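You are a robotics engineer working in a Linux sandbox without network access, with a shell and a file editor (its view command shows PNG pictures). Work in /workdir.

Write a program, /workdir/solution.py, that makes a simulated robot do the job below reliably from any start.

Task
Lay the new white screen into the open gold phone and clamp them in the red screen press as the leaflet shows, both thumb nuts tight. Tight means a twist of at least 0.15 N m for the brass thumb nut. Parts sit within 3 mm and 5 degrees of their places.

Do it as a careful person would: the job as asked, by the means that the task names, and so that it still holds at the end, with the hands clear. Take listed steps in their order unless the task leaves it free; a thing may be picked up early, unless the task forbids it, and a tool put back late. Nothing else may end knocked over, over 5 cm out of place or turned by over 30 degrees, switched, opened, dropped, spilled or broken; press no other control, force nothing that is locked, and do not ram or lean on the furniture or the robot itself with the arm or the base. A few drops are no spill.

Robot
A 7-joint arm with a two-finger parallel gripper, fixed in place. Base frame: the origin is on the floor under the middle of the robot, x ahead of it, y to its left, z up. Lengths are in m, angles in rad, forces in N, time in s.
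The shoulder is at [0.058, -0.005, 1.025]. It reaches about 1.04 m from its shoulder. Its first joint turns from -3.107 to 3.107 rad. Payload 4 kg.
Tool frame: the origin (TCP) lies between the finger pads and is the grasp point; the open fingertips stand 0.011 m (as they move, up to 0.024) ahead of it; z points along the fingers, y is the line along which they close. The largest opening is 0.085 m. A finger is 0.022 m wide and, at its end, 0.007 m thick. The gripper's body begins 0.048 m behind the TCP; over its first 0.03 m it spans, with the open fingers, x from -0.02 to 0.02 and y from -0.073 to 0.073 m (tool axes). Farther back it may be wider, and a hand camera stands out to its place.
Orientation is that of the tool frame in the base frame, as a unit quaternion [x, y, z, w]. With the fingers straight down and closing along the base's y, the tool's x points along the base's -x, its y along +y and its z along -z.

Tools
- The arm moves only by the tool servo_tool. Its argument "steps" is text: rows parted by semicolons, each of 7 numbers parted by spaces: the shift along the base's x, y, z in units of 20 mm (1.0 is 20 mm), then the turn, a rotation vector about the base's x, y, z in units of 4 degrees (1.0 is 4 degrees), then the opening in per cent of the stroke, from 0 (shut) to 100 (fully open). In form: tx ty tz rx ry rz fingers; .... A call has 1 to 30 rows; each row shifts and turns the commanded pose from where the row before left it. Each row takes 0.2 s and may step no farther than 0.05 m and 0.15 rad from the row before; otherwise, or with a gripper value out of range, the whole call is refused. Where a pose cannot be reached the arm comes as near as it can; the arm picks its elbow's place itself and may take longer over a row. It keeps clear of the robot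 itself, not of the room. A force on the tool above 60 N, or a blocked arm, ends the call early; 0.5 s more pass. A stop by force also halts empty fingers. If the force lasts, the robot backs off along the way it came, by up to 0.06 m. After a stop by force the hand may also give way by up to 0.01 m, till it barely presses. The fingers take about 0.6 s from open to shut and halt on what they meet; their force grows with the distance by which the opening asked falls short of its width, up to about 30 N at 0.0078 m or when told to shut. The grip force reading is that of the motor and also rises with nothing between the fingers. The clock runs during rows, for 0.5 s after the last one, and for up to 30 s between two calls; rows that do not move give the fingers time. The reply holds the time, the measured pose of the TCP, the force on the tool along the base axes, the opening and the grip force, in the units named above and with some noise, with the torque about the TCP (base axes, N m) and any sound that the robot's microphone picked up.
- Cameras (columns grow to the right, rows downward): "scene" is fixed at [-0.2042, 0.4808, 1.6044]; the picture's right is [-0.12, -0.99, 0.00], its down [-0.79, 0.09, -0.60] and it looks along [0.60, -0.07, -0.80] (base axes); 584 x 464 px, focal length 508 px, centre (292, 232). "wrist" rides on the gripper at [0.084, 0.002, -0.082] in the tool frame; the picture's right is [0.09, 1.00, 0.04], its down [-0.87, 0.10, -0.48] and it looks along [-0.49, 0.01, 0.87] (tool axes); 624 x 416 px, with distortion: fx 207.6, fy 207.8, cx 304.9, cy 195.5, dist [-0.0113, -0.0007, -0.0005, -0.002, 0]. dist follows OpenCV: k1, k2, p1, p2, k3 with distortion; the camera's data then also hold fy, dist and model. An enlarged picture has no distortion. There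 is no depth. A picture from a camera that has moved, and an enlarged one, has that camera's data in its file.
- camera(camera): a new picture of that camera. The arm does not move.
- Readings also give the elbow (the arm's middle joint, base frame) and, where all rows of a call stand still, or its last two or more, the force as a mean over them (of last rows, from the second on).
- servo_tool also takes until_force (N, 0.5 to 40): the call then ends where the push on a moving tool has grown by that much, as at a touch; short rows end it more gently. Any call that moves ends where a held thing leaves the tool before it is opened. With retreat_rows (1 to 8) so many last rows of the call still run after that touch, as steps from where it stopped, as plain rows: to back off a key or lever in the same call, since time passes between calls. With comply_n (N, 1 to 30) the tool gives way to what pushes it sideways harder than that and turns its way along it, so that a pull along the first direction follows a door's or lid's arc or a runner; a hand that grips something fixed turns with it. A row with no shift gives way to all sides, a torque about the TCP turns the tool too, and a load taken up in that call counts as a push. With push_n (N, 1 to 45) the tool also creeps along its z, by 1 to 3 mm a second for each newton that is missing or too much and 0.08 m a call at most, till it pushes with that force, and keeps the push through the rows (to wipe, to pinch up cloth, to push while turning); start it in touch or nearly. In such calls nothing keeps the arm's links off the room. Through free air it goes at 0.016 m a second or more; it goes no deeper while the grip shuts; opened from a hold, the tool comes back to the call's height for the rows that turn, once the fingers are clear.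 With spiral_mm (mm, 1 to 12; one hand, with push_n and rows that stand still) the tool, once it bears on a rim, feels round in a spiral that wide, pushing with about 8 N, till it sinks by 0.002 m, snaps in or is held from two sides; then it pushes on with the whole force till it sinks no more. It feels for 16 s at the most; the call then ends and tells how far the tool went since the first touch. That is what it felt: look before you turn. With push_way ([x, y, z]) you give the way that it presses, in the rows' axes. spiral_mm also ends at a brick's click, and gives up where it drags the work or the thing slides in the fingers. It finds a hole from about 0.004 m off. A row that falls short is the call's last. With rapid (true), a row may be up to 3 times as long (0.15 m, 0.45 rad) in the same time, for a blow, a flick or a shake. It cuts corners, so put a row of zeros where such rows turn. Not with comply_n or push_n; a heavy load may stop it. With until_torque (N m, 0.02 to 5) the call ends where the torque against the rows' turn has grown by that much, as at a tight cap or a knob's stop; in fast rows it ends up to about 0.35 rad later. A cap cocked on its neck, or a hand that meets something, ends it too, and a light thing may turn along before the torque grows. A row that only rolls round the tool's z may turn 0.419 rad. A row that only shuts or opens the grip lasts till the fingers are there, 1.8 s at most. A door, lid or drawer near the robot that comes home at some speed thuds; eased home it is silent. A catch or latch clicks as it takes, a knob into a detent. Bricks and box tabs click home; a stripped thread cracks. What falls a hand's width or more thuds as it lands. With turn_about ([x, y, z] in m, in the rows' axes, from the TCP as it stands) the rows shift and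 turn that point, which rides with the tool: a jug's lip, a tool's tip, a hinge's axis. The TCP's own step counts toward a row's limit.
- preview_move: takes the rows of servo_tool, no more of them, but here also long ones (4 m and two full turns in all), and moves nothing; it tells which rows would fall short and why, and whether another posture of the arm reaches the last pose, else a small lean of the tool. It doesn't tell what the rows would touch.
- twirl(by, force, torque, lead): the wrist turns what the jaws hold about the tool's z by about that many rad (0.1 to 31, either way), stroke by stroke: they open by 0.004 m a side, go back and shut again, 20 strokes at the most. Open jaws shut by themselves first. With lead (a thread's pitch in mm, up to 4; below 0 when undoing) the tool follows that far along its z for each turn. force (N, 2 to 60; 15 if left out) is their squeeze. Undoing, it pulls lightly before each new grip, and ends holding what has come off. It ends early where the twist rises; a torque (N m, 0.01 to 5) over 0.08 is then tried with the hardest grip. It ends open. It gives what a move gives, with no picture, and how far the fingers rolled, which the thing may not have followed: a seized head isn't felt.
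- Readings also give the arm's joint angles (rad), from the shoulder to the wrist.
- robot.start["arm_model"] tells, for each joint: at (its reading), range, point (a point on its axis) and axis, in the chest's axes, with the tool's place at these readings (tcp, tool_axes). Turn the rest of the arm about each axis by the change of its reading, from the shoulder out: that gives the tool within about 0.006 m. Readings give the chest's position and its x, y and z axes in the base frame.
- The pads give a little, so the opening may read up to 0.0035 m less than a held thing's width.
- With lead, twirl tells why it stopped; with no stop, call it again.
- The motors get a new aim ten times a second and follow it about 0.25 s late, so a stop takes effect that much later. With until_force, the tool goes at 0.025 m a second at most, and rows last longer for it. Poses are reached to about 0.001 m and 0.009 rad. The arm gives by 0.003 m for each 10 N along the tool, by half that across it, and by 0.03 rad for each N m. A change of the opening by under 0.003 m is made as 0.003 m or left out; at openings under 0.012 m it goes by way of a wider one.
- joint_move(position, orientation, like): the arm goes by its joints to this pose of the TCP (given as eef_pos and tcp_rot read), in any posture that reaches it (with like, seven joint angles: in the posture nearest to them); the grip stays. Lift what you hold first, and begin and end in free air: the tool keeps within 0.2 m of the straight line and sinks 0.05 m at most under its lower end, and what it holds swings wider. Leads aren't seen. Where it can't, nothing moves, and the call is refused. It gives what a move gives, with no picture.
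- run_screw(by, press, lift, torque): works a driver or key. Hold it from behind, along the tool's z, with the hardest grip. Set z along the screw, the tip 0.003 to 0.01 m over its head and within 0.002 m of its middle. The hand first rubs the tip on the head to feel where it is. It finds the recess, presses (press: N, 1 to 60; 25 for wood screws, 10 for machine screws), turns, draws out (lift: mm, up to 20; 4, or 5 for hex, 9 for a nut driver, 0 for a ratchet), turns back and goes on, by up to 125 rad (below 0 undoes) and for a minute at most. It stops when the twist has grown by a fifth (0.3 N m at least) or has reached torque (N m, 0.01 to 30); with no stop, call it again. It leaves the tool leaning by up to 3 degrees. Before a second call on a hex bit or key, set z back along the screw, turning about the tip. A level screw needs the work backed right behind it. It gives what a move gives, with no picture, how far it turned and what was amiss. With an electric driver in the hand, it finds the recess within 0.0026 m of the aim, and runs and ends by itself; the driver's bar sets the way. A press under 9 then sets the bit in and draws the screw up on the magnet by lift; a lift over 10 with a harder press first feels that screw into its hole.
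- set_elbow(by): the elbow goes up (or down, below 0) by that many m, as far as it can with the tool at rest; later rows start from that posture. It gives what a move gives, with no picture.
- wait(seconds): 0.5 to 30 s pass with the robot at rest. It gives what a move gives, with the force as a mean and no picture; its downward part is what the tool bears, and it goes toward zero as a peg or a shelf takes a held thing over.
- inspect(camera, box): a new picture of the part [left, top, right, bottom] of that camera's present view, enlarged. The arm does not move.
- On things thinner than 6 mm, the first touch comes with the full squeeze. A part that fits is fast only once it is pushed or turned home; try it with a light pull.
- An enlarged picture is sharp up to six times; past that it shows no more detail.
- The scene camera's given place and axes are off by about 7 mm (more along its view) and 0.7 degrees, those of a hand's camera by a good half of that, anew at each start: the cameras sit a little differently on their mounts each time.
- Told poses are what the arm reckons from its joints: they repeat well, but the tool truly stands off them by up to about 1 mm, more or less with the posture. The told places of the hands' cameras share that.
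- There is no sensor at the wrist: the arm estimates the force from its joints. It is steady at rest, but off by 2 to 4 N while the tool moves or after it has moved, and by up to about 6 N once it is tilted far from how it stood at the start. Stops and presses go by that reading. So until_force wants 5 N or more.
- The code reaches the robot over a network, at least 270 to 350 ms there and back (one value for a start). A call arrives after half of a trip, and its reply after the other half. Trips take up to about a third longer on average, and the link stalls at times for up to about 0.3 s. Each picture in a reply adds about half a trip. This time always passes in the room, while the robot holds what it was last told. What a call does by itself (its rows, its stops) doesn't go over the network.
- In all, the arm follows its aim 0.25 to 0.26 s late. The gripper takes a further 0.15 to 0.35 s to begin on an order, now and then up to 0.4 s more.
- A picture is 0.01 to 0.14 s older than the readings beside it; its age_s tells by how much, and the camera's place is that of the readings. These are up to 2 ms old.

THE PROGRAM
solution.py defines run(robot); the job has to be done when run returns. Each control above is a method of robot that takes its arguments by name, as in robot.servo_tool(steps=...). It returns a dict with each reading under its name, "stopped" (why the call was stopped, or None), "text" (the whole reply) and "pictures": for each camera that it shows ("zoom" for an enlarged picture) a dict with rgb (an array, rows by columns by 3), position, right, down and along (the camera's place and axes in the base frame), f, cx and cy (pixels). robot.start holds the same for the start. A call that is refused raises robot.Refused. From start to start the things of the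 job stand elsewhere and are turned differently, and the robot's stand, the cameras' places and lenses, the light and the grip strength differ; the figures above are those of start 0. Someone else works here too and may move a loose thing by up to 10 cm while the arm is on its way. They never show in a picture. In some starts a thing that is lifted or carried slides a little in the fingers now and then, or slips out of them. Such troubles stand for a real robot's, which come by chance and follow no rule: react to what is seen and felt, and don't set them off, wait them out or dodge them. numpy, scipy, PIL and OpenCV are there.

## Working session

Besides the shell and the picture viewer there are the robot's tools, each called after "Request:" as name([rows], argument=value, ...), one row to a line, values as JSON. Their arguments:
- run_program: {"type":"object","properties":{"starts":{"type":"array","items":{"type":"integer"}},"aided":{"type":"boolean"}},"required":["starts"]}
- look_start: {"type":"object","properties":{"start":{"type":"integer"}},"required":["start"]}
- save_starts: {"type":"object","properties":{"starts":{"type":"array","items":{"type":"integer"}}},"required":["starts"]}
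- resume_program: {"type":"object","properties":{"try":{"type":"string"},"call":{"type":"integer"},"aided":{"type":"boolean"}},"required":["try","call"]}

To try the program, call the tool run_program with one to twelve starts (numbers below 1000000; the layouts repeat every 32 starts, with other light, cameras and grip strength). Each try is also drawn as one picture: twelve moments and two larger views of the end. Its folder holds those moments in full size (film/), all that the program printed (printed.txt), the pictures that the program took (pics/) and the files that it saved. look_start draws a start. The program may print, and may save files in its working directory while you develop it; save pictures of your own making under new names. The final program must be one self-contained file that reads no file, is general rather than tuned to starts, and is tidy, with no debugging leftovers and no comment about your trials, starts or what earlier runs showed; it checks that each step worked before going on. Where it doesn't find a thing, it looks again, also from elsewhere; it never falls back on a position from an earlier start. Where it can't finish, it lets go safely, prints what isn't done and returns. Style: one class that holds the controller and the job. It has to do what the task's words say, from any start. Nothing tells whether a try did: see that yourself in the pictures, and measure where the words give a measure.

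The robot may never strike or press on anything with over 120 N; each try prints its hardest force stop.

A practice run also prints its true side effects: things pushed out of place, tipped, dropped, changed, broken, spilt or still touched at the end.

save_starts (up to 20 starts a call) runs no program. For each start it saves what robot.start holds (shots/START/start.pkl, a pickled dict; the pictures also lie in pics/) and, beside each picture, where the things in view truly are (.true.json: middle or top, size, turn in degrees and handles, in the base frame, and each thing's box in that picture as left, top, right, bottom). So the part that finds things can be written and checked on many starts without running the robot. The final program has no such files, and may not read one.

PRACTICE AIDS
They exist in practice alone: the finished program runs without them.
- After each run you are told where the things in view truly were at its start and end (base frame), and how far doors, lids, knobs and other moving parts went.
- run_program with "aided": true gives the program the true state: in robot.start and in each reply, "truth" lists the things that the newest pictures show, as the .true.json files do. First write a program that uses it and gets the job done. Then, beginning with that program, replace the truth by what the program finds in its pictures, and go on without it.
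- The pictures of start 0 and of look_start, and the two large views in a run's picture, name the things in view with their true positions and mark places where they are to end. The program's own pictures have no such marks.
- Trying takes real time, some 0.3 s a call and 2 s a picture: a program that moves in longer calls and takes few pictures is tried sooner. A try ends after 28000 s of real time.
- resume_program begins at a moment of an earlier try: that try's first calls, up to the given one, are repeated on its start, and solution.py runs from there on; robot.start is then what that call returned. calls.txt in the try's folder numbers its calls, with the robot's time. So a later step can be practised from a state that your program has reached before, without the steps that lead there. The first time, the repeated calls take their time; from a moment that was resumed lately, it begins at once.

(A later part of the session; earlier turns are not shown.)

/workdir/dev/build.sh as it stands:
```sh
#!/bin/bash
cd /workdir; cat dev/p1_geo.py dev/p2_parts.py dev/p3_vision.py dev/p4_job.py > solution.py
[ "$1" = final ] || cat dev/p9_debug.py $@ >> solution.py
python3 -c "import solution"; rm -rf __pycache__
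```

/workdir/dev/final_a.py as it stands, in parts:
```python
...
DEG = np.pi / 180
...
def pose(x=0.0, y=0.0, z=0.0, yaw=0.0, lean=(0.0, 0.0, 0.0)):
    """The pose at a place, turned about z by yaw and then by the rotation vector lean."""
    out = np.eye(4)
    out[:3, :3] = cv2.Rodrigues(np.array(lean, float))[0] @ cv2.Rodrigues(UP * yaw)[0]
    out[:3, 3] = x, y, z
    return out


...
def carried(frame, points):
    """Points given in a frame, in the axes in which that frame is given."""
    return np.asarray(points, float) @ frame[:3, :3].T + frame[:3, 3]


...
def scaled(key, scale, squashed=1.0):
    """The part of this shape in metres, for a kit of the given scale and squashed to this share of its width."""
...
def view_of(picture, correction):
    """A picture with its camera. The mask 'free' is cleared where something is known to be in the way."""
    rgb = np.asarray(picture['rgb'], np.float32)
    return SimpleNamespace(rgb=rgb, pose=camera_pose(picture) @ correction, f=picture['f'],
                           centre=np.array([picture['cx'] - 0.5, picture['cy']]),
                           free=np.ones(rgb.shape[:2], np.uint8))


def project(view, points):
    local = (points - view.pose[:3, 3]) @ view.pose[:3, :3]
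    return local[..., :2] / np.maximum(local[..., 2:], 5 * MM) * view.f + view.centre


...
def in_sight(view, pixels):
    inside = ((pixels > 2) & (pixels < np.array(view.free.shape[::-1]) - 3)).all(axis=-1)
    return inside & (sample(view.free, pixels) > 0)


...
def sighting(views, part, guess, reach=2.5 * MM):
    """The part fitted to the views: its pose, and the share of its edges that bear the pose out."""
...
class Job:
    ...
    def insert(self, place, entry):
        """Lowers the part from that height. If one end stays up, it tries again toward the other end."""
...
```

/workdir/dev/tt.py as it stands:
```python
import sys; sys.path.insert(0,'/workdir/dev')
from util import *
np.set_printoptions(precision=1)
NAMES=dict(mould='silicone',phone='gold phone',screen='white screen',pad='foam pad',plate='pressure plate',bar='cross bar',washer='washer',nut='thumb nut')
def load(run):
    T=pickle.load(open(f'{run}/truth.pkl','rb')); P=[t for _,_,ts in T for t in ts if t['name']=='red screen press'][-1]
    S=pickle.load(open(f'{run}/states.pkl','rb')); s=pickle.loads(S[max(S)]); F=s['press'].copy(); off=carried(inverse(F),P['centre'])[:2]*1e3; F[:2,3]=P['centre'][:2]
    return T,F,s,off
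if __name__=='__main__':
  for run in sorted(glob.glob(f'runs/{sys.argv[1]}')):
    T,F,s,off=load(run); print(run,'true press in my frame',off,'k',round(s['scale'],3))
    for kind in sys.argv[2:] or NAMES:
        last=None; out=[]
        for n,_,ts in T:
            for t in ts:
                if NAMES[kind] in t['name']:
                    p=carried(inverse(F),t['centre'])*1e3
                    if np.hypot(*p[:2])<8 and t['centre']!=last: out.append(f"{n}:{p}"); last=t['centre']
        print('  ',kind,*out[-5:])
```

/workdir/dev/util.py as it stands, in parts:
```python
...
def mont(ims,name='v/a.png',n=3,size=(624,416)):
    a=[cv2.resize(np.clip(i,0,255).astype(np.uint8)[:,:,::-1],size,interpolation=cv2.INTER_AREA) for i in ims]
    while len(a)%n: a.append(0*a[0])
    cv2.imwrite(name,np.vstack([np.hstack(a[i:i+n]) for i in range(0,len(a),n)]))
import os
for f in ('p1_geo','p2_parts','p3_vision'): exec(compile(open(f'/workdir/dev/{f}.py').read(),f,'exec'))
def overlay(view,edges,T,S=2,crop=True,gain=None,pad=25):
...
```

Request:
run_program(starts=[156,134,135,136,137,138,139,140,141,142,143,154])

```text
start 156: the program ran to its end; ended at 1158 s after 367 calls; force stops 0; side effects: none; picture: runs/055_start156/film.png
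truly, at the start (base frame, m): green silicone mould middle [0.383, 0.585, 0.781], turned 39.0 degrees; open gold phone middle [0.621, 0.288, 0.78], turned -149.0 degrees; new white screen middle [0.274, 0.71, 0.778], turned -161.0 degrees; blue foam pad middle [0.568, 0.371, 0.78], turned -151.0 degrees; silver pressure plate middle [0.325, 0.65, 0.78], turned -163.0 degrees; yellow cross bar middle [0.421, 0.436, 0.781], turned 146.0 degrees; white washer middle [0.689, 0.268, 0.779], turned 154.0 degrees; white washer middle [0.716, 0.237, 0.779], turned 149.0 degrees; brass thumb nut middle [0.702, 0.137, 0.771], turned -56.0 degrees; brass thumb nut middle [0.601, 0.154, 0.771], turned 163.0 degrees
truly, at the end (base frame, m): green silicone mould middle [0.499, 0.488, 0.788], turned 129.0 degrees; open gold phone middle [0.5, 0.488, 0.792], turned -51.0 degrees; blue foam pad middle [0.5, 0.489, 0.8], turned 130.0 degrees; silver pressure plate middle [0.499, 0.489, 0.807], turned 129.0 degrees; yellow cross bar middle [0.498, 0.489, 0.813], turned 129.0 degrees; white washer middle [0.449, 0.549, 0.819], turned 162.0 degrees; white washer middle [0.548, 0.427, 0.819], turned 173.0 degrees; brass thumb nut middle [0.548, 0.428, 0.829], turned 118.0 degrees; brass thumb nut middle [0.45, 0.549, 0.828], turned -55.0 degrees; leaflet middle [0.601, 0.617, 0.897], turned -51.0 degrees; red screen press middle [0.499, 0.488, 0.805], turned -51.0 degrees; long black board middle [0.476, 0.47, 0.77], turned -51.0 degrees; white phone middle [0.401, 0.847, 0.768], turned 39.0 degrees; warming plate switch middle [0.545, 0.888, 0.803], turned to -14.0 degrees (shut -14.0, open 14.0); tester contact lid middle [0.71, 0.835, 0.842], turned to -0.0 degrees (shut 0.0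, open 105.0); battery tester middle [0.698, 0.824, 0.805], turned -51.0 degrees
truly, parts that move: UV lamp drawer slides from 0 (shut) to 163 (open) mm: 0 at the start, 0 to 0 on the way, 0 at the end; warming plate switch turns from -14 (shut) to 14 (open) degrees: -14 at the start, -14 to -14 on the way, -14 at the end; ultrasonic bath start key slides from 0 (shut) to 1 (open) mm: -0 at the start, -0 to -0 on the way, -0 at the end; ultrasonic bath lid turns from 0 (shut) to 105 (open) degrees: -0 at the start, -0 to -0 on the way, -0 at the end; UV lamp start key slides from 0 (shut) to 1 (open) mm: -0 at the start, -0 to -0 on the way, -0 at the end; warming plate dial turns from 0 (shut) to 180 (open) degrees: 28.4 at the start, 28.4 to 28.4 on the way, 28.4 at the end; tester contact lid turns from 0 (shut) to 105 (open) degrees: -0 at the start, -0 to -0 on the way, -0 at the end
Trouble in laying the pressure plate: it slipped from the fingers.
Done: all parts are in the press and both nuts are tight.

start 134: the program ran to its end; ended at 1074 s after 332 calls; force stops 0; side effects: none; picture: runs/055_start134/film.png
truly, at the start (base frame, m): green silicone mould middle [0.469, 0.418, 0.775], turned 39.0 degrees; open gold phone middle [0.698, 0.098, 0.774], turned 41.0 degrees; new white screen middle [0.364, 0.548, 0.772], turned -132.0 degrees; blue foam pad middle [0.649, 0.176, 0.775], turned -149.0 degrees; silver pressure plate middle [0.412, 0.487, 0.774], turned -130.0 degrees; yellow cross bar middle [0.521, 0.263, 0.775], turned -58.0 degrees; white washer middle [0.782, 0.095, 0.773], turned 103.0 degrees; white washer middle [0.812, 0.057, 0.773], turned 147.0 degrees; brass thumb nut middle [0.614, 0.076,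 0.765], turned -133.0 degrees; brass thumb nut middle [0.827, 0.002, 0.765], turned 18.0 degrees; long black board middle [0.566, 0.3, 0.764], turned -51.0 degrees; red screen press middle [0.588, 0.318, 0.802], turned -51.0 degrees; leaflet middle [0.69, 0.447, 0.89], turned -51.0 degrees
truly, at the end (base frame, m): green silicone mould middle [0.588, 0.318, 0.783], turned -51.0 degrees; open gold phone middle [0.588, 0.318, 0.788], turned -51.0 degrees; blue foam pad middle [0.587, 0.318, 0.796], turned 128.0 degrees; silver pressure plate middle [0.588, 0.319, 0.804], turned -51.0 degrees; yellow cross bar middle [0.588, 0.318, 0.811], turned -51.0 degrees; white washer middle [0.534, 0.383, 0.818], turned 112.0 degrees; white washer middle [0.641, 0.251, 0.818], turned 157.0 degrees; brass thumb nut middle [0.534, 0.384, 0.827], turned 54.0 degrees; brass thumb nut middle [0.641, 0.251, 0.828], turned -113.0 degrees; red screen press middle [0.588, 0.318, 0.802], turned -51.0 degrees; long black board middle [0.566, 0.3, 0.764], turned -51.0 degrees; leaflet middle [0.69, 0.447, 0.89], turned -51.0 degrees; screen cloth middle [0.911, 0.23, 0.758], its own corners [[0.804, 0.239, 0.758], [0.9, 0.127, 0.758], [1.014, 0.22, 0.758], [0.918, 0.332, 0.758]], 100% lying open; water bottle cap middle [1.01, 0.137, 0.925], turned -27.0 degrees; water bottle middle [1.01, 0.137, 0.843], turned -27.0 degrees; UV curing lamp middle [0.952, 0.505, 0.809], turned -51.0 degrees
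truly, parts that move: warming plate switch turns from -14 (shut) to 14 (open) degrees: -14 at the start, -14 to -14 on the way, -14 at the end; ultrasonic bath lid turns from 0 (shut) to 105 (open) degrees: -0 at the start, -0 to -0 on the way, -0 at the end; UV lamp start key slides from 0 (shut) to 1 (open) mm: -0 at the start, -0 to -0 on the way, -0 at the end; ultrasonic bath start key slides from 0 (shut) to 1 (open) mm: -0 at the start, -0 to -0 on the way, -0 at the end; warming plate dial turns from 0 (shut) to 180 (open) degrees: 168.7 at the start, 168.7 to 168.7 on the way, 168.7 at the end
Done: all parts are in the press and both nuts are tight.

start 135: the program ran to its end; ended at 1218 s after 397 calls; force stops 0; side effects: none; picture: runs/055_start135/film.png
truly, at the start (base frame, m): green silicone mould middle [0.293, 0.518, 0.783], turned 43.0 degrees; open gold phone middle [0.57, 0.226, 0.782], turned -158.0 degrees; new white screen middle [0.177, 0.645, 0.78], turned -128.0 degrees; blue foam pad middle [0.508, 0.303, 0.782], turned 32.0 degrees; silver pressure plate middle [0.233, 0.58, 0.782], turned -135.0 degrees; yellow cross bar middle [0.361, 0.364, 0.782], turned -47.0 degrees; white washer middle [0.644, 0.203, 0.781], turned 107.0 degrees; white washer middle [0.671, 0.17, 0.781], turned -37.0 degrees; brass thumb nut middle [0.605, 0.102, 0.779], turned 118.0 degrees; brass thumb nut middle [0.757, 0.185, 0.773], turned 89.0 degrees
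truly, at the end (base frame, m): green silicone mould middle [0.423, 0.421, 0.79], turned 133.0 degrees; open gold phone middle [0.422, 0.421, 0.794], turned -47.0 degrees; blue foam pad middle [0.422, 0.42, 0.802], turned -47.0 degrees; silver pressure plate middle [0.421, 0.421, 0.809], turned -47.0 degrees; yellow cross bar middle [0.422, 0.421, 0.816], turned -47.0 degrees; white washer middle [0.368, 0.48, 0.822], turned 137.0 degrees; brass thumb nut middle [0.368, 0.48, 0.831], turned -57.0 degrees; brass thumb nut middle [0.477, 0.363, 0.832], turned 29.0 degrees; leaflet middle [0.516, 0.558, 0.899], turned -47.0 degrees; red screen press middle [0.423, 0.421, 0.808], turned -47.0 degrees; long black board middle [0.402, 0.402, 0.772], turned -47.0 degrees; white phone middle [0.3, 0.773, 0.77], turned 43.0 degrees; UV lamp start key middle [0.761, 0.501, 0.842], slid to -0.0 (shut 0.0, open 0.001); tester contact lid middle [0.616, 0.789, 0.838], turned to -0.0 degrees (shut 0.0, open 105.0); battery tester middle [0.604, 0.779, 0.804], turned -48.0 degrees
truly, parts that move: UV lamp start key slides from 0 (shut) to 1 (open) mm: -0 at the start, -0 to -0 on the way, -0 at the end; UV lamp drawer slides from 0 (shut) to 154 (open) mm: 0 at the start, 0 to 0 on the way, 0 at the end; ultrasonic bath start key slides from 0 (shut) to 1 (open) mm: -0 at the start, -0 to -0 on the way, -0 at the end; warming plate dial turns from 0 (shut) to 180 (open) degrees: 85.7 at the start, 85.7 to 85.7 on the way, 85.7 at the end; ultrasonic bath lid turns from 0 (shut) to 105 (open) degrees: -0 at the start, -0 to -0 on the way, -0 at the end; tester contact lid turns from 0 (shut) to 105 (open) degrees: -0 at the start, -0 to -0 on the way, -0 at the end
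Trouble in laying the pressure plate: it slipped from the fingers.
Trouble in laying the left thumb nut: it slipped from the fingers.
Done: all parts are in the press and both nuts are tight.

start 136: the program ran to its end; ended at 1264 s after 389 calls; force stops 0; side effects: none; picture: runs/055_start136/film.png
truly, at the start (base frame, m): green silicone mould middle [0.322, 0.542, 0.781], turned 51.0 degrees; open gold phone middle [0.625, 0.296, 0.78], turned -140.0 degrees; new white screen middle [0.189, 0.655, 0.778], turned 52.0 degrees; blue foam pad middle [0.235, 0.583, 0.78], turned 64.0 degrees; silver pressure plate middle [0.56, 0.346, 0.779], turned 33.0 degrees; yellow cross bar middle [0.404, 0.401, 0.78], turned -39.0 degrees; white washer middle [0.696, 0.285, 0.779], turned -49.0 degrees; white washer middle [0.729, 0.26, 0.779], turned 156.0 degrees; brass thumb nut middle [0.82, 0.237, 0.771], turned 19.0 degrees; brass thumb nut middle [0.508, 0.251, 0.771], turned 151.0 degrees
truly, at the end (base frame, m): green silicone mould middle [0.459, 0.468, 0.788], turned -40.0 degrees; open gold phone middle [0.459, 0.468, 0.792], turned -40.0 degrees; blue foam pad middle [0.459, 0.468, 0.8], turned 140.0 degrees; silver pressure plate middle [0.459, 0.468, 0.807], turned -39.0 degrees; yellow cross bar middle [0.459, 0.468, 0.813], turned -40.0 degrees; white washer middle [0.398, 0.517, 0.82], turned -33.0 degrees; white washer middle [0.518, 0.418, 0.82], turned 162.0 degrees; brass thumb nut middle [0.398, 0.518, 0.829], turned 83.0 degrees; brass thumb nut middle [0.519, 0.418, 0.829], turned -140.0 degrees; leaflet middle [0.533, 0.615, 0.897], turned -39.0 degrees; red screen press middle [0.459, 0.468, 0.805],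 turned -39.0 degrees; long black board middle [0.44, 0.446, 0.77], turned -39.0 degrees; white phone middle [0.291, 0.8, 0.768], turned 51.0 degrees; UV lamp start key middle [0.766, 0.6, 0.844], slid to -0.0 (shut 0.0, open 0.001); UV lamp drawer middle [0.757, 0.699, 0.783], slid to 0.0 (shut 0.0, open 0.16)
truly, parts that move: UV lamp start key slides from 0 (shut) to 1 (open) mm: -0 at the start, -0 to -0 on the way, -0 at the end; UV lamp drawer slides from 0 (shut) to 160 (open) mm: 0 at the start, 0 to 0 on the way, 0 at the end; ultrasonic bath lid turns from 0 (shut) to 105 (open) degrees: -0 at the start, -0 to -0 on the way, -0 at the end; ultrasonic bath start key slides from 0 (shut) to 1 (open) mm: -0 at the start, -0 to -0 on the way, -0 at the end; warming plate dial turns from 0 (shut) to 180 (open) degrees: 137 at the start, 137 to 137 on the way, 137 at the end; warming plate switch turns from -14 (shut) to 14 (open) degrees: -14 at the start, -14 to -14 on the way, -14 at the end
Trouble in laying the left washer: the fingers missed it.
Done: all parts are in the press and both nuts are tight.

start 137: the program ran to its end; ended at 1145 s after 361 calls; force stops 0; side effects: none; picture: runs/055_start137/film.png
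truly, at the start (base frame, m): green silicone mould middle [0.233, 0.488, 0.783], turned 51.0 degrees; open gold phone middle [0.564, 0.219, 0.782], turned 78.0 degrees; new white screen middle [0.094, 0.6, 0.78], turned 38.0 degrees; blue foam pad middle [0.176, 0.555, 0.783], turned -124.0 degrees; silver pressure plate middle [0.481, 0.286, 0.781], turned 66.0 degrees; yellow cross bar middle [0.319, 0.342, 0.783], turned -39.0 degrees; white washer middle [0.623, 0.218, 0.781], turned 135.0 degrees; white washer middle [0.655, 0.192, 0.781], turned -29.0 degrees; brass thumb nut middle [0.707, 0.212, 0.777], turned -157.0 degrees; brass thumb nut middle [0.262, 0.322, 0.774], turned -99.0 degrees; red screen press middle [0.374, 0.41, 0.811], turned -39.0 degrees; long black board middle [0.356, 0.387, 0.772], turned -39.0 degrees; leaflet middle [0.449, 0.556, 0.899], turned -39.0 degrees; screen cloth middle [0.708, 0.388, 0.767], its own corners [[0.601, 0.375, 0.767], [0.718, 0.285, 0.767], [0.811, 0.398, 0.767], [0.695, 0.489, 0.767]], 100% lying open
truly, at the end (base frame, m): green silicone mould middle [0.375, 0.41, 0.792], turned 141.0 degrees; open gold phone middle [0.375, 0.41, 0.797], turned -40.0 degrees; blue foam pad middle [0.375, 0.411, 0.806], turned -39.0 degrees; silver pressure plate middle [0.375, 0.411, 0.813], turned 141.0 degrees; yellow cross bar middle [0.375, 0.41, 0.821], turned -40.0 degrees; white washer middle [0.307, 0.465, 0.828], turned 165.0 degrees; white washer middle [0.442, 0.354, 0.827], turned -30.0 degrees; brass thumb nut middle [0.442, 0.354, 0.837], turned 145.0 degrees; brass thumb nut middle [0.307, 0.466, 0.838], turned 5.0 degrees; leaflet middle [0.449, 0.556, 0.899], turned -39.0 degrees; red screen press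 middle [0.375, 0.41, 0.811], turned -39.0 degrees; long black board middle [0.356, 0.387, 0.772], turned -39.0 degrees; white phone middle [0.207, 0.742, 0.77], turned 51.0 degrees; UV lamp start key middle [0.718, 0.55, 0.842], slid to -0.0 (shut 0.0, open 0.001)
truly, parts that move: UV lamp start key slides from 0 (shut) to 1 (open) mm: -0 at the start, -0 to -0 on the way, -0 at the end; UV lamp drawer slides from 0 (shut) to 153 (open) mm: 0 at the start, 0 to 0 on the way, 0 at the end; ultrasonic bath start key slides from 0 (shut) to 1 (open) mm: -0 at the start, -0 to -0 on the way, -0 at the end; ultrasonic bath lid turns from 0 (shut) to 105 (open) degrees: -0 at the start, -0 to -0 on the way, -0 at the end
Trouble in laying the foam pad: it slipped from the fingers.
Done: all parts are in the press and both nuts are tight.

start 138: the program ran to its end; ended at 1156 s after 355 calls; force stops 0; side effects: none; picture: runs/055_start138/film.png
truly, at the start (base frame, m): green silicone mould middle [0.27, 0.479, 0.781], turned 50.0 degrees; open gold phone middle [0.509, 0.279, 0.779], turned 62.0 degrees; new white screen middle [0.14, 0.594, 0.777], turned -153.0 degrees; blue foam pad middle [0.185, 0.515, 0.78], turned 39.0 degrees; silver pressure plate middle [0.578, 0.224, 0.779], turned -128.0 degrees; yellow cross bar middle [0.352, 0.334, 0.78], turned -40.0 degrees; white washer middle [0.648, 0.21, 0.778], turned -49.0 degrees; white washer middle [0.682, 0.182, 0.778], turned 137.0 degrees; brass thumb nut middle [0.579, 0.097, 0.771], turned 80.0 degrees; brass thumb nut middle [0.74, 0.243, 0.771], turned -136.0 degrees; red screen press middle [0.409, 0.4, 0.805], turned -40.0 degrees; long black board middle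 [0.39, 0.378, 0.77], turned -40.0 degrees; leaflet middle [0.486, 0.545, 0.897], turned -40.0 degrees
truly, at the end (base frame, m): green silicone mould middle [0.409, 0.401, 0.787], turned -40.0 degrees; open gold phone middle [0.408, 0.401, 0.792], turned -41.0 degrees; new white screen middle [0.408, 0.401, 0.795], turned 139.0 degrees; blue foam pad middle [0.409, 0.4, 0.8], turned -40.0 degrees; silver pressure plate middle [0.409, 0.401, 0.806], turned -40.0 degrees; yellow cross bar middle [0.409, 0.401, 0.813], turned -41.0 degrees; white washer middle [0.35, 0.45, 0.819], turned -18.0 degrees; white washer middle [0.467, 0.35, 0.819], turned 156.0 degrees; brass thumb nut middle [0.468, 0.35, 0.828], turned 165.0 degrees; brass thumb nut middle [0.35, 0.451, 0.828], turned -12.0 degrees; leaflet middle [0.486, 0.545, 0.897], turned -40.0 degrees; red screen press middle [0.409, 0.4, 0.805], turned -40.0 degrees; long black board middle [0.39, 0.378, 0.77], turned -40.0 degrees; white phone middle [0.247, 0.735, 0.768], turned 50.0 degrees; UV lamp start key middle [0.705, 0.519, 0.843], slid to -0.0 (shut 0.0, open 0.001); tester contact lid middle [0.552, 0.779, 0.838], turned to -0.0 degrees (shut 0.0, open 105.0)
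truly, parts that move: UV lamp start key slides from 0 (shut) to 1 (open) mm: -0 at the start, -0 to -0 on the way, -0 at the end; UV lamp drawer slides from 0 (shut) to 159 (open) mm: 0 at the start, 0 to 0 on the way, 0 at the end; ultrasonic bath start key slides from 0 (shut) to 1 (open) mm: -0 at the start, -0 to -0 on the way, -0 at the end; ultrasonic bath lid turns from 0 (shut) to 105 (open) degrees: -0 at the start, -0 to -0 on the way, -0 at the end; tester contact lid turns from 0 (shut) to 105 (open) degrees: -0 at the start, -0 to -0 on the way, -0 at the end
Done: all parts are in the press and both nuts are tight.

start 139: the program ran to its end; ended at 1074 s after 336 calls; force stops 0; side effects: none; picture: runs/055_start139/film.png
truly, at the start (base frame, m): green silicone mould middle [0.35, 0.557, 0.781], turned 46.0 degrees; open gold phone middle [0.29, 0.615, 0.779], turned -134.0 degrees; new white screen middle [0.227, 0.671, 0.777], turned -121.0 degrees; blue foam pad middle [0.559, 0.342, 0.78], turned 48.0 degrees; silver pressure plate middle [0.62, 0.293, 0.779], turned -140.0 degrees; yellow cross bar middle [0.417, 0.412, 0.78], turned -44.0 degrees; white washer middle [0.694, 0.28, 0.778], turned -58.0 degrees; white washer middle [0.726, 0.254, 0.778], turned -37.0 degrees; brass thumb nut middle [0.821, 0.221, 0.77], turned 63.0 degrees; brass thumb nut middle [0.498, 0.264, 0.77], turned 83.0 degrees; red screen press middle [0.478, 0.475, 0.808], turned -44.0 degrees; long black board middle [0.457, 0.454, 0.769], turned -44.0 degrees; leaflet middle [0.564, 0.615, 0.896], turned -44.0 degrees
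truly, at the end (base frame, m): green silicone mould middle [0.478, 0.475, 0.789], turned 136.0 degrees; open gold phone middle [0.478, 0.476, 0.793], turned -44.0 degrees; blue foam pad middle [0.477, 0.476, 0.802], turned 136.0 degrees; silver pressure plate middle [0.478, 0.475, 0.809], turned 136.0 degrees; yellow cross bar middle [0.478, 0.475, 0.817], turned -44.0 degrees; white washer middle [0.417, 0.535, 0.823], turned 2.0 degrees; white washer middle [0.539, 0.415, 0.823], turned -38.0 degrees; brass thumb nut middle [0.539, 0.416, 0.833], turned 160.0 degrees; brass thumb nut middle [0.416, 0.535, 0.833], turned 115.0 degrees; red screen press middle [0.478, 0.475, 0.808], turned -44.0 degrees; long black board middle [0.457, 0.454, 0.769], turned -44.0 degrees; leaflet middle [0.564, 0.615, 0.896], turned -44.0 degrees; screen cloth middle [0.808, 0.425, 0.764], its own corners [[0.701, 0.422, 0.764], [0.809, 0.322, 0.764], [0.912, 0.428, 0.764], [0.803, 0.528, 0.764]], 100% lying open; UV lamp start key middle [0.811, 0.601, 0.845], slid to -0.0 (shut 0.0, open 0.001); water bottle cap middle [0.928, 0.36, 0.93], turned -40.0 degrees; water bottle middle [0.928, 0.36, 0.849], turned -40.0 degrees
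truly, parts that move: UV lamp start key slides from 0 (shut) to 1 (open) mm: -0 at the start, -0 to -0 on the way, -0 at the end; ultrasonic bath lid turns from 0 (shut) to 105 (open) degrees: -0 at the start, -0 to -0 on the way, -0 at the end; ultrasonic bath start key slides from 0 (shut) to 1 (open) mm: -0 at the start, -0 to -0 on the way, -0 at the end; warming plate dial turns from 0 (shut) to 180 (open) degrees: 19.4 at the start, 19.4 to 19.4 on the way, 19.4 at the end; warming plate switch turns from -14 (shut) to 14 (open) degrees: -14 at the start, -14 to -14 on the way, -14 at the end
Done: all parts are in the press and both nuts are tight.

start 140: the program ran to its end; ended at 1246 s after 377 calls; force stops 0; side effects: none; picture: runs/055_start140/film.png
truly, at the start (base frame, m): green silicone mould middle [0.297, 0.638, 0.788], turned 47.0 degrees; open gold phone middle [0.52, 0.412, 0.786], turned -129.0 degrees; new white screen middle [0.168, 0.754, 0.784], turned -139.0 degrees; blue foam pad middle [0.235, 0.708, 0.787], turned 37.0 degrees; silver pressure plate middle [0.588, 0.365, 0.786], turned -136.0 degrees; yellow cross bar middle [0.37, 0.489, 0.787], turned -43.0 degrees; white washer middle [0.656, 0.351, 0.785], turned -53.0 degrees; white washer middle [0.689, 0.322, 0.785], turned 137.0 degrees; brass thumb nut middle [0.572, 0.272, 0.783], turned -46.0 degrees; brass thumb nut middle [0.676, 0.189, 0.777], turned 6.0 degrees
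truly, at the end (base frame, m): green silicone mould middle [0.43, 0.552, 0.795], turned 137.0 degrees; open gold phone middle [0.43, 0.553, 0.8], turned -44.0 degrees; blue foam pad middle [0.43, 0.554, 0.809], turned 136.0 degrees; silver pressure plate middle [0.43, 0.552, 0.816], turned -44.0 degrees; yellow cross bar middle [0.431, 0.552, 0.823], turned -43.0 degrees; white washer middle [0.492, 0.493, 0.83], turned -51.0 degrees; white washer middle [0.368, 0.611, 0.83], turned 137.0 degrees; brass thumb nut middle [0.492, 0.494, 0.84], turned 65.0 degrees; brass thumb nut middle [0.368, 0.611, 0.84], turned 105.0 degrees; red screen press middle [0.43, 0.553, 0.814], turned -43.0 degrees; long black board middle [0.41, 0.531, 0.776], turned -43.0 degrees; leaflet middle [0.514, 0.694, 0.902], turned -43.0 degrees; UV lamp start key middle [0.753, 0.646, 0.849], slid to -0.0 (shut 0.0, open 0.001); screen cloth middle [0.762, 0.507, 0.771], its own corners [[0.654, 0.502, 0.771], [0.764, 0.404, 0.771], [0.865, 0.511, 0.771], [0.755, 0.61, 0.771]], 100% lying open; water bottle cap middle [0.843, 0.377, 0.937], turned -74.0 degrees; water bottle middle [0.843, 0.377, 0.856], turned -74.0 degrees
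truly, parts that move: UV lamp start key slides from 0 (shut) to 1 (open) mm: -0 at the start, -0 to -0 on the way, -0 at the end; UV lamp drawer slides from 0 (shut) to 160 (open) mm: 0 at the start, 0 to 0 on the way, 0 at the end; ultrasonic bath lid turns from 0 (shut) to 105 (open) degrees: -0 at the start, -0 to -0 on the way, -0 at the end; ultrasonic bath start key slides from 0 (shut) to 1 (open) mm: -0 at the start, -0 to -0 on the way, -0 at the end; warming plate dial turns from 0 (shut) to 180 (open) degrees: 97.3 at the start, 97.3 to 97.3 on the way, 97.3 at the end
Done: all parts are in the press and both nuts are tight.

start 141: the program ran to its end; ended at 1148 s after 375 calls; force stops 0; side effects: none; picture: runs/055_start141/film.png
truly, at the start (base frame, m): green silicone mould middle [0.387, 0.486, 0.772], turned 39.0 degrees; open gold phone middle [0.628, 0.193, 0.77], turned 62.0 degrees; new white screen middle [0.286, 0.615, 0.768], turned -145.0 degrees; blue foam pad middle [0.562, 0.262, 0.771], turned 31.0 degrees; silver pressure plate middle [0.33, 0.551, 0.77], turned -154.0 degrees; yellow cross bar middle [0.426, 0.341, 0.771], turned 140.0 degrees; white washer middle [0.693, 0.165, 0.769], turned -49.0 degrees; white washer middle [0.718, 0.131, 0.769], turned 120.0 degrees; brass thumb nut middle [0.697, -0.002, 0.761], turned 141.0 degrees; brass thumb nut middle [0.824, 0.139, 0.761], turned -90.0 degrees
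truly, at the end (base frame, m): green silicone mould middle [0.503, 0.387, 0.778], turned 129.0 degrees; open gold phone middle [0.503, 0.388, 0.782], turned -51.0 degrees; new white screen middle [0.503, 0.388, 0.785], turned 128.0 degrees; blue foam pad middle [0.503, 0.386, 0.789], turned -52.0 degrees; silver pressure plate middle [0.503, 0.387, 0.796], turned 128.0 degrees; yellow cross bar middle [0.503, 0.388, 0.802], turned 129.0 degrees; white washer middle [0.454, 0.446, 0.808], turned -35.0 degrees; brass thumb nut middle [0.455, 0.447, 0.817], turned -154.0 degrees; brass thumb nut middle [0.55, 0.327, 0.817], turned 65.0 degrees; leaflet middle [0.607, 0.516, 0.887], turned -51.0 degrees; red screen press middle [0.503, 0.387, 0.794], turned -51.0 degrees; long black board middle [0.481, 0.37, 0.761], turned -51.0 degrees; white phone middle [0.408, 0.747, 0.758], turned 39.0 degrees; warming plate switch middle [0.552, 0.789, 0.793], turned to -14.0 degrees (shut -14.0, open 14.0); tester contact lid middle [0.723, 0.737, 0.834], turned to -0.0 degrees (shut 0.0, open 105.0); battery tester middle [0.71, 0.726, 0.796], turned -52.0 degrees
truly, parts that move: UV lamp drawer slides from 0 (shut) to 153 (open) mm: 0 at the start, 0 to 0 on the way, 0 at the end; warming plate switch turns from -14 (shut) to 14 (open) degrees: -14 at the start, -14 to -14 on the way, -14 at the end; UV lamp start key slides from 0 (shut) to 1 (open) mm: -0 at the start, -0 to -0 on the way, -0 at the end; ultrasonic bath start key slides from 0 (shut) to 1 (open) mm: -0 at the start, -0 to -0 on the way, -0 at the end; warming plate dial turns from 0 (shut) to 180 (open) degrees: 48.4 at the start, 48.4 to 48.4 on the way, 48.4 at the end; ultrasonic bath lid turns from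 0 (shut) to 105 (open) degrees: -0 at the start, -0 to -0 on the way, -0 at the end; tester contact lid turns from 0 (shut) to 105 (open) degrees: -0 at the start, -0 to -0 on the way, -0 at the end
Trouble in laying the pressure plate: it slipped from the fingers.
Trouble in laying the left washer: it slipped from the fingers.
Done: all parts are in the press and both nuts are tight.

start 142: the program ran to its end; ended at 1347 s after 406 calls; force stops 0; side effects: none; picture: runs/055_start142/film.png
truly, at the start (base frame, m): green silicone mould middle [0.603, 0.262, 0.786], turned 6.0 degrees; open gold phone middle [0.632, -0.059, 0.785], turned -176.0 degrees; new white screen middle [0.579, 0.436, 0.782], turned 173.0 degrees; blue foam pad middle [0.662, -0.14, 0.785], turned -177.0 degrees; silver pressure plate middle [0.596, 0.349, 0.784], turned -177.0 degrees; yellow cross bar middle [0.564, 0.099, 0.785], turned -84.0 degrees; white washer middle [0.693, -0.198, 0.783], turned 101.0 degrees; white washer middle [0.698, -0.238, 0.783], turned 112.0 degrees; brass thumb nut middle [0.789, -0.279, 0.775], turned -35.0 degrees; brass thumb nut middle [0.59, -0.211, 0.781], turned 25.0 degrees; long black board middle [0.62, 0.105, 0.774], turned -84.0 degrees; red screen press middle [0.648, 0.108, 0.813], turned -84.0 degrees; leaflet middle [0.805, 0.161, 0.901], turned -84.0 degrees; white phone middle [0.761, 0.463, 0.772], turned 6.0 degrees
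truly, at the end (base frame, m): green silicone mould middle [0.648, 0.108, 0.794], turned 96.0 degrees; open gold phone middle [0.649, 0.108, 0.798], turned -84.0 degrees; blue foam pad middle [0.649, 0.109, 0.807], turned -83.0 degrees; silver pressure plate middle [0.649, 0.109, 0.815], turned -84.0 degrees; yellow cross bar middle [0.648, 0.108, 0.822], turned -84.0 degrees; white washer middle [0.639, 0.194, 0.829], turned 118.0 degrees; white washer middle [0.657, 0.022, 0.829], turned 117.0 degrees; brass thumb nut middle [0.639, 0.194, 0.839], turned -96.0 degrees; brass thumb nut middle [0.658, 0.023, 0.839], turned -44.0 degrees; red screen press middle [0.649, 0.108, 0.813], turned -84.0 degrees; long black board middle [0.62, 0.105, 0.774], turned -84.0 degrees; leaflet middle [0.805, 0.161, 0.901], turned -84.0 degrees; UV lamp start key middle [0.951, -0.001, 0.845], slid to -0.0 (shut 0.0, open 0.001); screen cloth middle [0.873, -0.14, 0.769], its own corners [[0.788, -0.075, 0.769], [0.808, -0.221, 0.769], [0.954, -0.204, 0.769], [0.934, -0.058, 0.769]], 100% lying open; water bottle cap middle [0.898, -0.283, 0.935], turned -93.0 degrees; UV lamp drawer middle [1.015, 0.07, 0.786], slid to 0.0 (shut 0.0, open 0.154)
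truly, parts that move: UV lamp start key slides from 0 (shut) to 1 (open) mm: -0 at the start, -0 to -0 on the way, -0 at the end; UV lamp drawer slides from 0 (shut) to 154 (open) mm: 0 at the start, 0 to 0 on the way, 0 at the end; ultrasonic bath lid turns from 0 (shut) to 105 (open) degrees: -0 at the start, -0 to -0 on the way, -0 at the end; ultrasonic bath start key slides from 0 (shut) to 1 (open) mm: -0 at the start, -0 to -0 on the way, -0 at the end; warming plate switch turns from -14 (shut) to 14 (open) degrees: -14 at the start, -14 to -14 on the way, -14 at the end; warming plate dial turns from 0 (shut) to 180 (open) degrees: 132.4 at the start, 132.4 to 132.4 on the way, 132.4 at the end
Trouble in laying the right thumb nut: it slipped from the fingers.
Trouble in laying the right thumb nut: it slipped from the fingers.
Done: all parts are in the press and both nuts are tight.

start 143: the program ran to its end; ended at 2290 s after 723 calls; force stops 0; side effects: none; picture: runs/055_start143/film.png
truly, at the start (base frame, m): green silicone mould middle [0.304, 0.568, 0.779], turned 42.0 degrees; open gold phone middle [0.514, 0.335, 0.777], turned 46.0 degrees; new white screen middle [0.184, 0.699, 0.775], turned -147.0 degrees; blue foam pad middle [0.569, 0.248, 0.778], turned -140.0 degrees; silver pressure plate middle [0.242, 0.638, 0.777], turned 50.0 degrees; yellow cross bar middle [0.367, 0.413, 0.778], turned -48.0 degrees; white washer middle [0.644, 0.246, 0.776], turned 152.0 degrees; white washer middle [0.673, 0.212, 0.776], turned -46.0 degrees; brass thumb nut middle [0.419, 0.289, 0.768], turned -24.0 degrees; brass thumb nut middle [0.623, 0.139, 0.774], turned -62.0 degrees; long black board middle [0.409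, 0.45, 0.767], turned -48.0 degrees; red screen press middle [0.43, 0.469, 0.802], turned -48.0 degrees; leaflet middle [0.527, 0.603, 0.894], turned -48.0 degrees
truly, at the end (base frame, m): green silicone mould middle [0.43, 0.469, 0.785], turned 131.0 degrees; open gold phone middle [0.43, 0.47, 0.789], turned -49.0 degrees; blue foam pad middle [0.429, 0.469, 0.797], turned -49.0 degrees; silver pressure plate middle [0.43, 0.468, 0.804], turned -49.0 degrees; yellow cross bar middle [0.429, 0.469, 0.81], turned 131.0 degrees; white washer middle [0.378, 0.527, 0.816], turned -101.0 degrees; brass thumb nut middle [0.481, 0.411, 0.825], turned -179.0 degrees; brass thumb nut middle [0.378, 0.528, 0.825], turned 177.0 degrees; leaflet middle [0.527, 0.603, 0.894], turned -48.0 degrees; red screen press middle [0.43, 0.469, 0.802], turned -49.0 degrees; long black board middle [0.409, 0.451, 0.767], turned -48.0 degrees; white phone middle [0.316, 0.824, 0.765], turned 42.0 degrees; tester contact lid middle [0.624, 0.825, 0.834], turned to -0.0 degrees (shut 0.0, open 105.0); battery tester middle [0.613, 0.815, 0.8], turned -48.0 degrees; UV lamp start key middle [0.781, 0.562, 0.842], slid to -0.0 (shut 0.0, open 0.001)
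truly, parts that move: UV lamp start key slides from 0 (shut) to 1 (open) mm: -0 at the start, -0 to -0 on the way, -0 at the end; ultrasonic bath start key slides from 0 (shut) to 1 (open) mm: -0 at the start, -0 to -0 on the way, -0 at the end; ultrasonic bath lid turns from 0 (shut) to 105 (open) degrees: -0 at the start, -0 to -0 on the way, -0 at the end; warming plate dial turns from 0 (shut) to 180 (open) degrees: 127.7 at the start, 127.7 to 127.7 on the way, 127.7 at the end; UV lamp drawer slides from 0 (shut) to 163 (open) mm: 0 at the start, 0 to 0 on the way, 0 at the end; tester contact lid turns from 0 (shut) to 105 (open) degrees: -0 at the start, -0 to -0 on the way, -0 at the end
Trouble in laying the silicone mould: it slipped from the fingers.
Trouble in laying the new screen: it slipped from the fingers.
Trouble in laying the pressure plate: it slipped from the fingers.
Trouble in laying the pressure plate: the arm does not reach there.
Trouble in laying the pressure plate: the arm does not reach there.
Trouble in laying the pressure plate: the arm does not reach there.
Trouble in laying the pressure plate: the arm does not reach there.
Trouble in laying the pressure plate: the arm does not reach there.
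Trouble in laying the pressure plate: it slipped from the fingers.
Trouble in laying the pressure plate: the foam pad under it has to be looked at again.
Trouble in laying the foam pad: the new screen under it has to be looked at again.
Trouble in laying the cross bar: the fingers do not get round it.
Done: all parts are in the press and both nuts are tight.

start 154: the program ran to its end; ended at 1380 s after 427 calls; force stops 0; side effects: none; picture: runs/055_start154/film.png
truly, at the start (base frame, m): green silicone mould middle [0.266, 0.479, 0.779], turned 45.0 degrees; open gold phone middle [0.534, 0.208, 0.777], turned -108.0 degrees; new white screen middle [0.151, 0.599, 0.775], turned 53.0 degrees; blue foam pad middle [0.484, 0.282, 0.778], turned 48.0 degrees; silver pressure plate middle [0.208, 0.538, 0.777], turned 58.0 degrees; yellow cross bar middle [0.332, 0.333, 0.778], turned -45.0 degrees; white washer middle [0.607, 0.197, 0.776], turned 159.0 degrees; white washer middle [0.638, 0.164, 0.776], turned 114.0 degrees; brass thumb nut middle [0.655, 0.079, 0.768], turned 173.0 degrees; brass thumb nut middle [0.7, 0.124, 0.768], turned -93.0 degrees; long black board middle [0.372, 0.374, 0.768], turned -45.0 degrees; red screen press middle [0.392, 0.394, 0.804], turned -45.0 degrees
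truly, at the end (base frame, m): green silicone mould middle [0.393, 0.394, 0.786], turned 135.0 degrees; open gold phone middle [0.392, 0.394, 0.79], turned -45.0 degrees; blue foam pad middle [0.392, 0.394, 0.798], turned 135.0 degrees; silver pressure plate middle [0.392, 0.394, 0.805], turned 135.0 degrees; yellow cross bar middle [0.392, 0.394, 0.812], turned -45.0 degrees; white washer middle [0.449, 0.337, 0.819], turned 114.0 degrees; brass thumb nut middle [0.335, 0.451, 0.828], turned -83.0 degrees; brass thumb nut middle [0.45, 0.337, 0.828], turned -101.0 degrees; red screen press middle [0.392, 0.394, 0.804], turned -45.0 degrees; long black board middle [0.372, 0.374, 0.768], turned -45.0 degrees; leaflet middle [0.481, 0.533, 0.894], turned -45.0 degrees; UV lamp start key middle [0.711, 0.496, 0.842], slid to -0.0 (shut 0.0, open 0.001); screen cloth middle [0.723, 0.341, 0.762], its own corners [[0.615, 0.339, 0.762], [0.723, 0.238, 0.762], [0.826, 0.342, 0.762], [0.719, 0.443, 0.762]], 100% lying open; water bottle cap middle [0.823, 0.246, 0.929], turned -24.0 degrees; water bottle middle [0.823, 0.246, 0.847], turned -24.0 degrees; UV lamp drawer middle [0.711, 0.596, 0.781], slid to 0.0 (shut 0.0, open 0.161)
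truly, parts that move: UV lamp start key slides from 0 (shut) to 1 (open) mm: -0 at the start, -0 to -0 on the way, -0 at the end; UV lamp drawer slides from 0 (shut) to 161 (open) mm: 0 at the start, 0 to 0 on the way, 0 at the end; ultrasonic bath start key slides from 0 (shut) to 1 (open) mm: -0 at the start, -0 to -0 on the way, -0 at the end; ultrasonic bath lid turns from 0 (shut) to 105 (open) degrees: -0 at the start, -0 to -0 on the way, -0 at the end; warming plate switch turns from -14 (shut) to 14 (open) degrees: -14 at the start, -14 to -14 on the way, -14 at the end; warming plate dial turns from 0 (shut) to 180 (open) degrees: 36.9 at the start, 36.9 to 36.9 on the way, 36.9 at the end
Trouble in laying the left thumb nut: it slipped from the fingers.
Trouble in laying the left thumb nut: it slipped from the fingers.
Done: all parts are in the press and both nuts are tight.
```

```bash
cd /workdir; ls runs/055_start143 runs/055_start143/film; ls runs/055_start143/pics | tail -4; cat dev/fin.py | head -30; head -5 runs/055_start143/calls.txt | cut -c1-200
```

```text
runs/055_start143:
calls.txt
film
film.png
pics
printed.txt
solution.py

runs/055_start143/film:
00_0s.png
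01_44s.png
02_105s.png
03_175s.png
04_278s.png
05_465s.png
06_764s.png
07_965s.png
08_1200s.png
09_1493s.png
10_1864s.png
11_2290s.png
784_zoom.json
784_zoom.png
789_zoom.json
789_zoom.png
from tt import *
for run in sorted(glob.glob(f'runs/{sys.argv[1]}')):
    try: T,F,s,off=load(run)
    except Exception as e: print(run,'-'); continue
    F=s['press']; out=[]
    for kind in list(NAMES)[:6]:
        ps=[carried(inverse(F),t['centre'])[:2]*1e3 for n,_,ts in T for t in ts if NAMES[kind] in t['name']][-4:]
        ps=[p for p in ps if np.hypot(*(p-ps[-1]))<1.6]
        out.append(f'{kind} {np.mean(ps,0)}')
    print(run[5:],off,round(s['scale'],2),*out)
1 0.2 s camera
2 6.6 s servo_tool
3 7.0 s inspect
4 13.7 s servo_tool
5 14.0 s inspect
```

View /workdir/runs/055_start143/film.png

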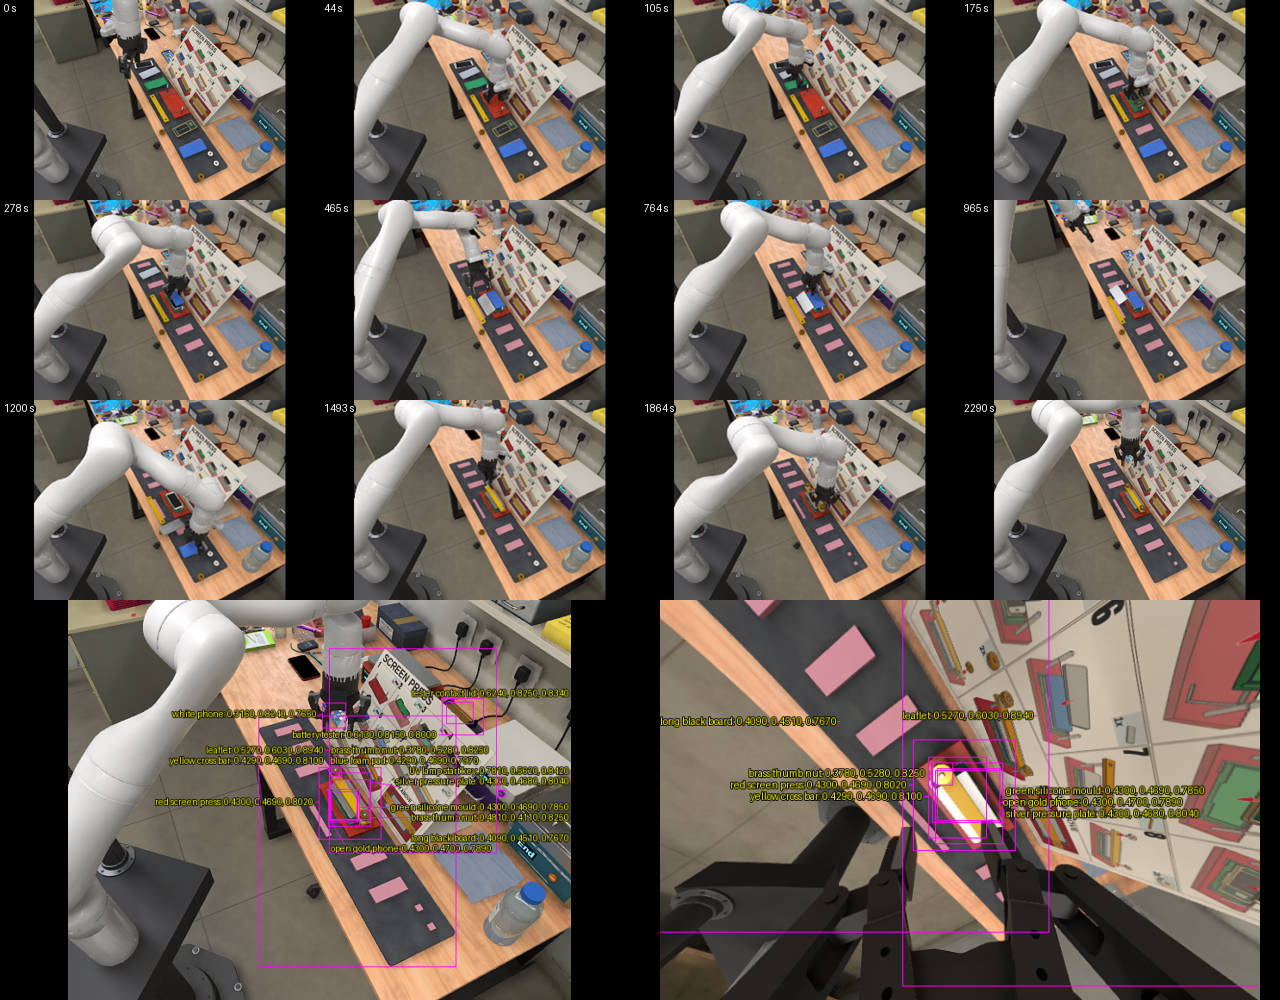

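```bash
cd /workdir; cat runs/055_start143/pics/789_zoom.json | tr -d ' \n' | cut -c1-400; echo; cat > dev/t3.py <<'E'
import sys; sys.path.insert(0,'/workdir/dev')
from util import *
import json
from PIL import Image
P={156:(.5,.488,.792,-51),134:(.588,.318,.788,-51),135:(.422,.421,.794,-47),136:(.459,.468,.792,-40),137:(.375,.41,.797,-40),138:(.408,.401,.792,-41),139:(.478,.476,.793,-44),140:(.43,.553,.8,-44),141:(.503,.388,.782,-51),142:(.649,.108,.798,-84),143:(.43,.47,.789,-49),154:(.392,.394,.79,-45)}
ims=[]
for s,(x,y,z,a) in P.items():
    F=pose(x,y,z+.0045,a*DEG); part=scaled('screen',.94)
    for f in sorted(glob.glob(f'runs/055_start{s}/pics/*zoom.png'),key=lambda f:-int(f.split('/')[-1].split('_')[0])):
        d=json.load(open(f[:-3]+'json')); d['rgb']=np.array(Image.open(f).convert('RGB')); v=view_of(d,np.eye(4))
        uv=project(v,carried(F,[(0,0,0),(.03,0,0),(-.03,0,0)]))
        if not in_sight(v,uv).all() or np.linalg.norm(v.pose[:3,3]-F[:3,3])>.22: continue
        if max(sighting([v],scaled('screen',k),F,.004).share for k in (.9,.97))>.6:
            im=d['rgb'].copy(); cv2.putText(im,f"{s} {f.split('/')[-1][:3]}",(10,40),0,1.2,(255,255,0),3); ims.append(im); break
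    else: print(s,'none')
mont(ims,n=4,size=(390,260))
E
python3 dev/t3.py
```

```text
{"position":[0.3575,0.6048,0.9587],"right":[0.9861,0.1386,0.0915],"down":[0.09,-0.9089,0.4073],"along":[0.1396,-0.3933,-0.9087],"f":912.3,"cx":346.4,"cy":130.3,"age_s":0.038}
```

View /workdir/v/a.png

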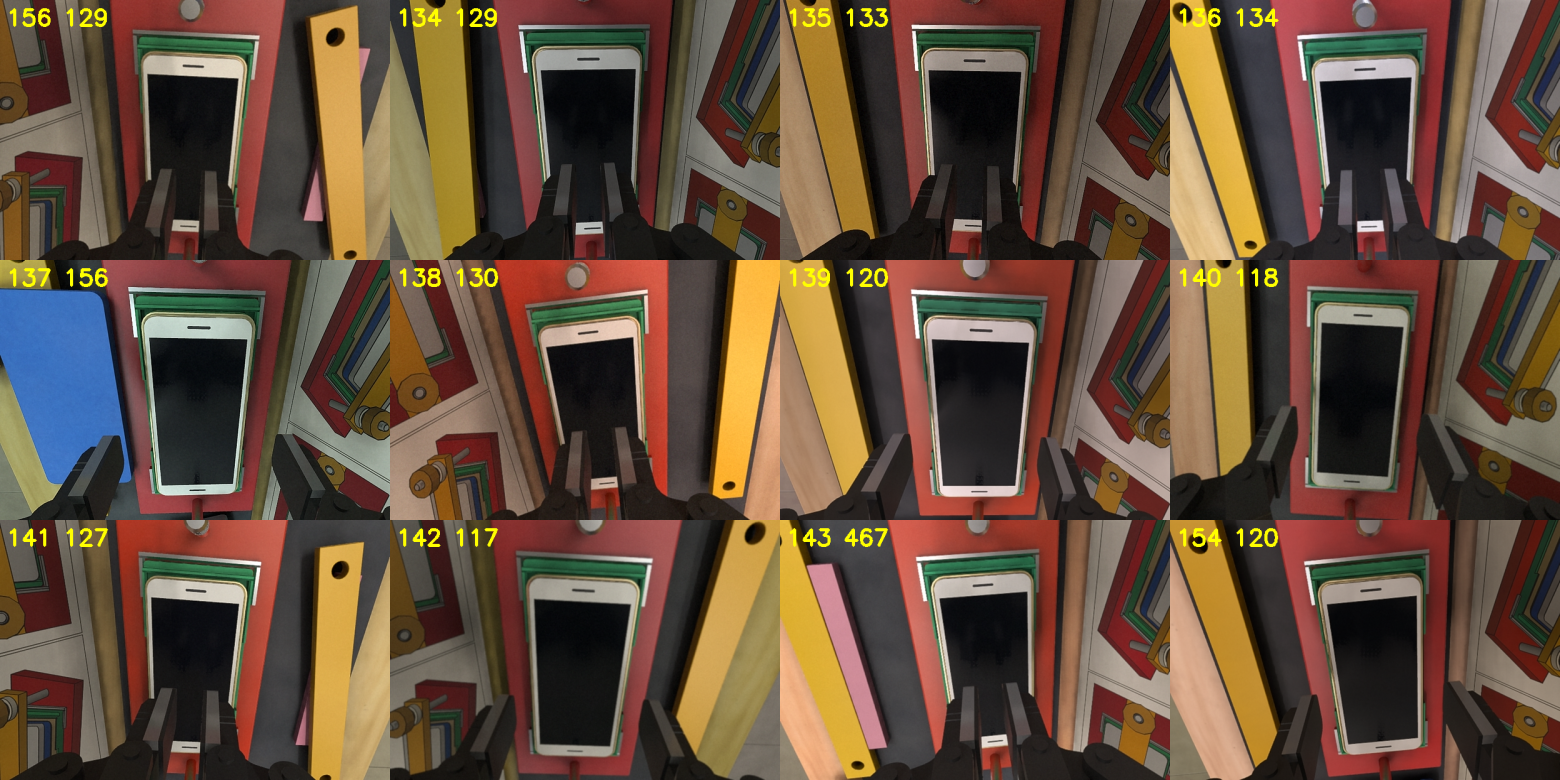

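```bash
cd /workdir; cmp solution.py dev/final_a.py && dev/build.sh
```

```text
(no output)
```

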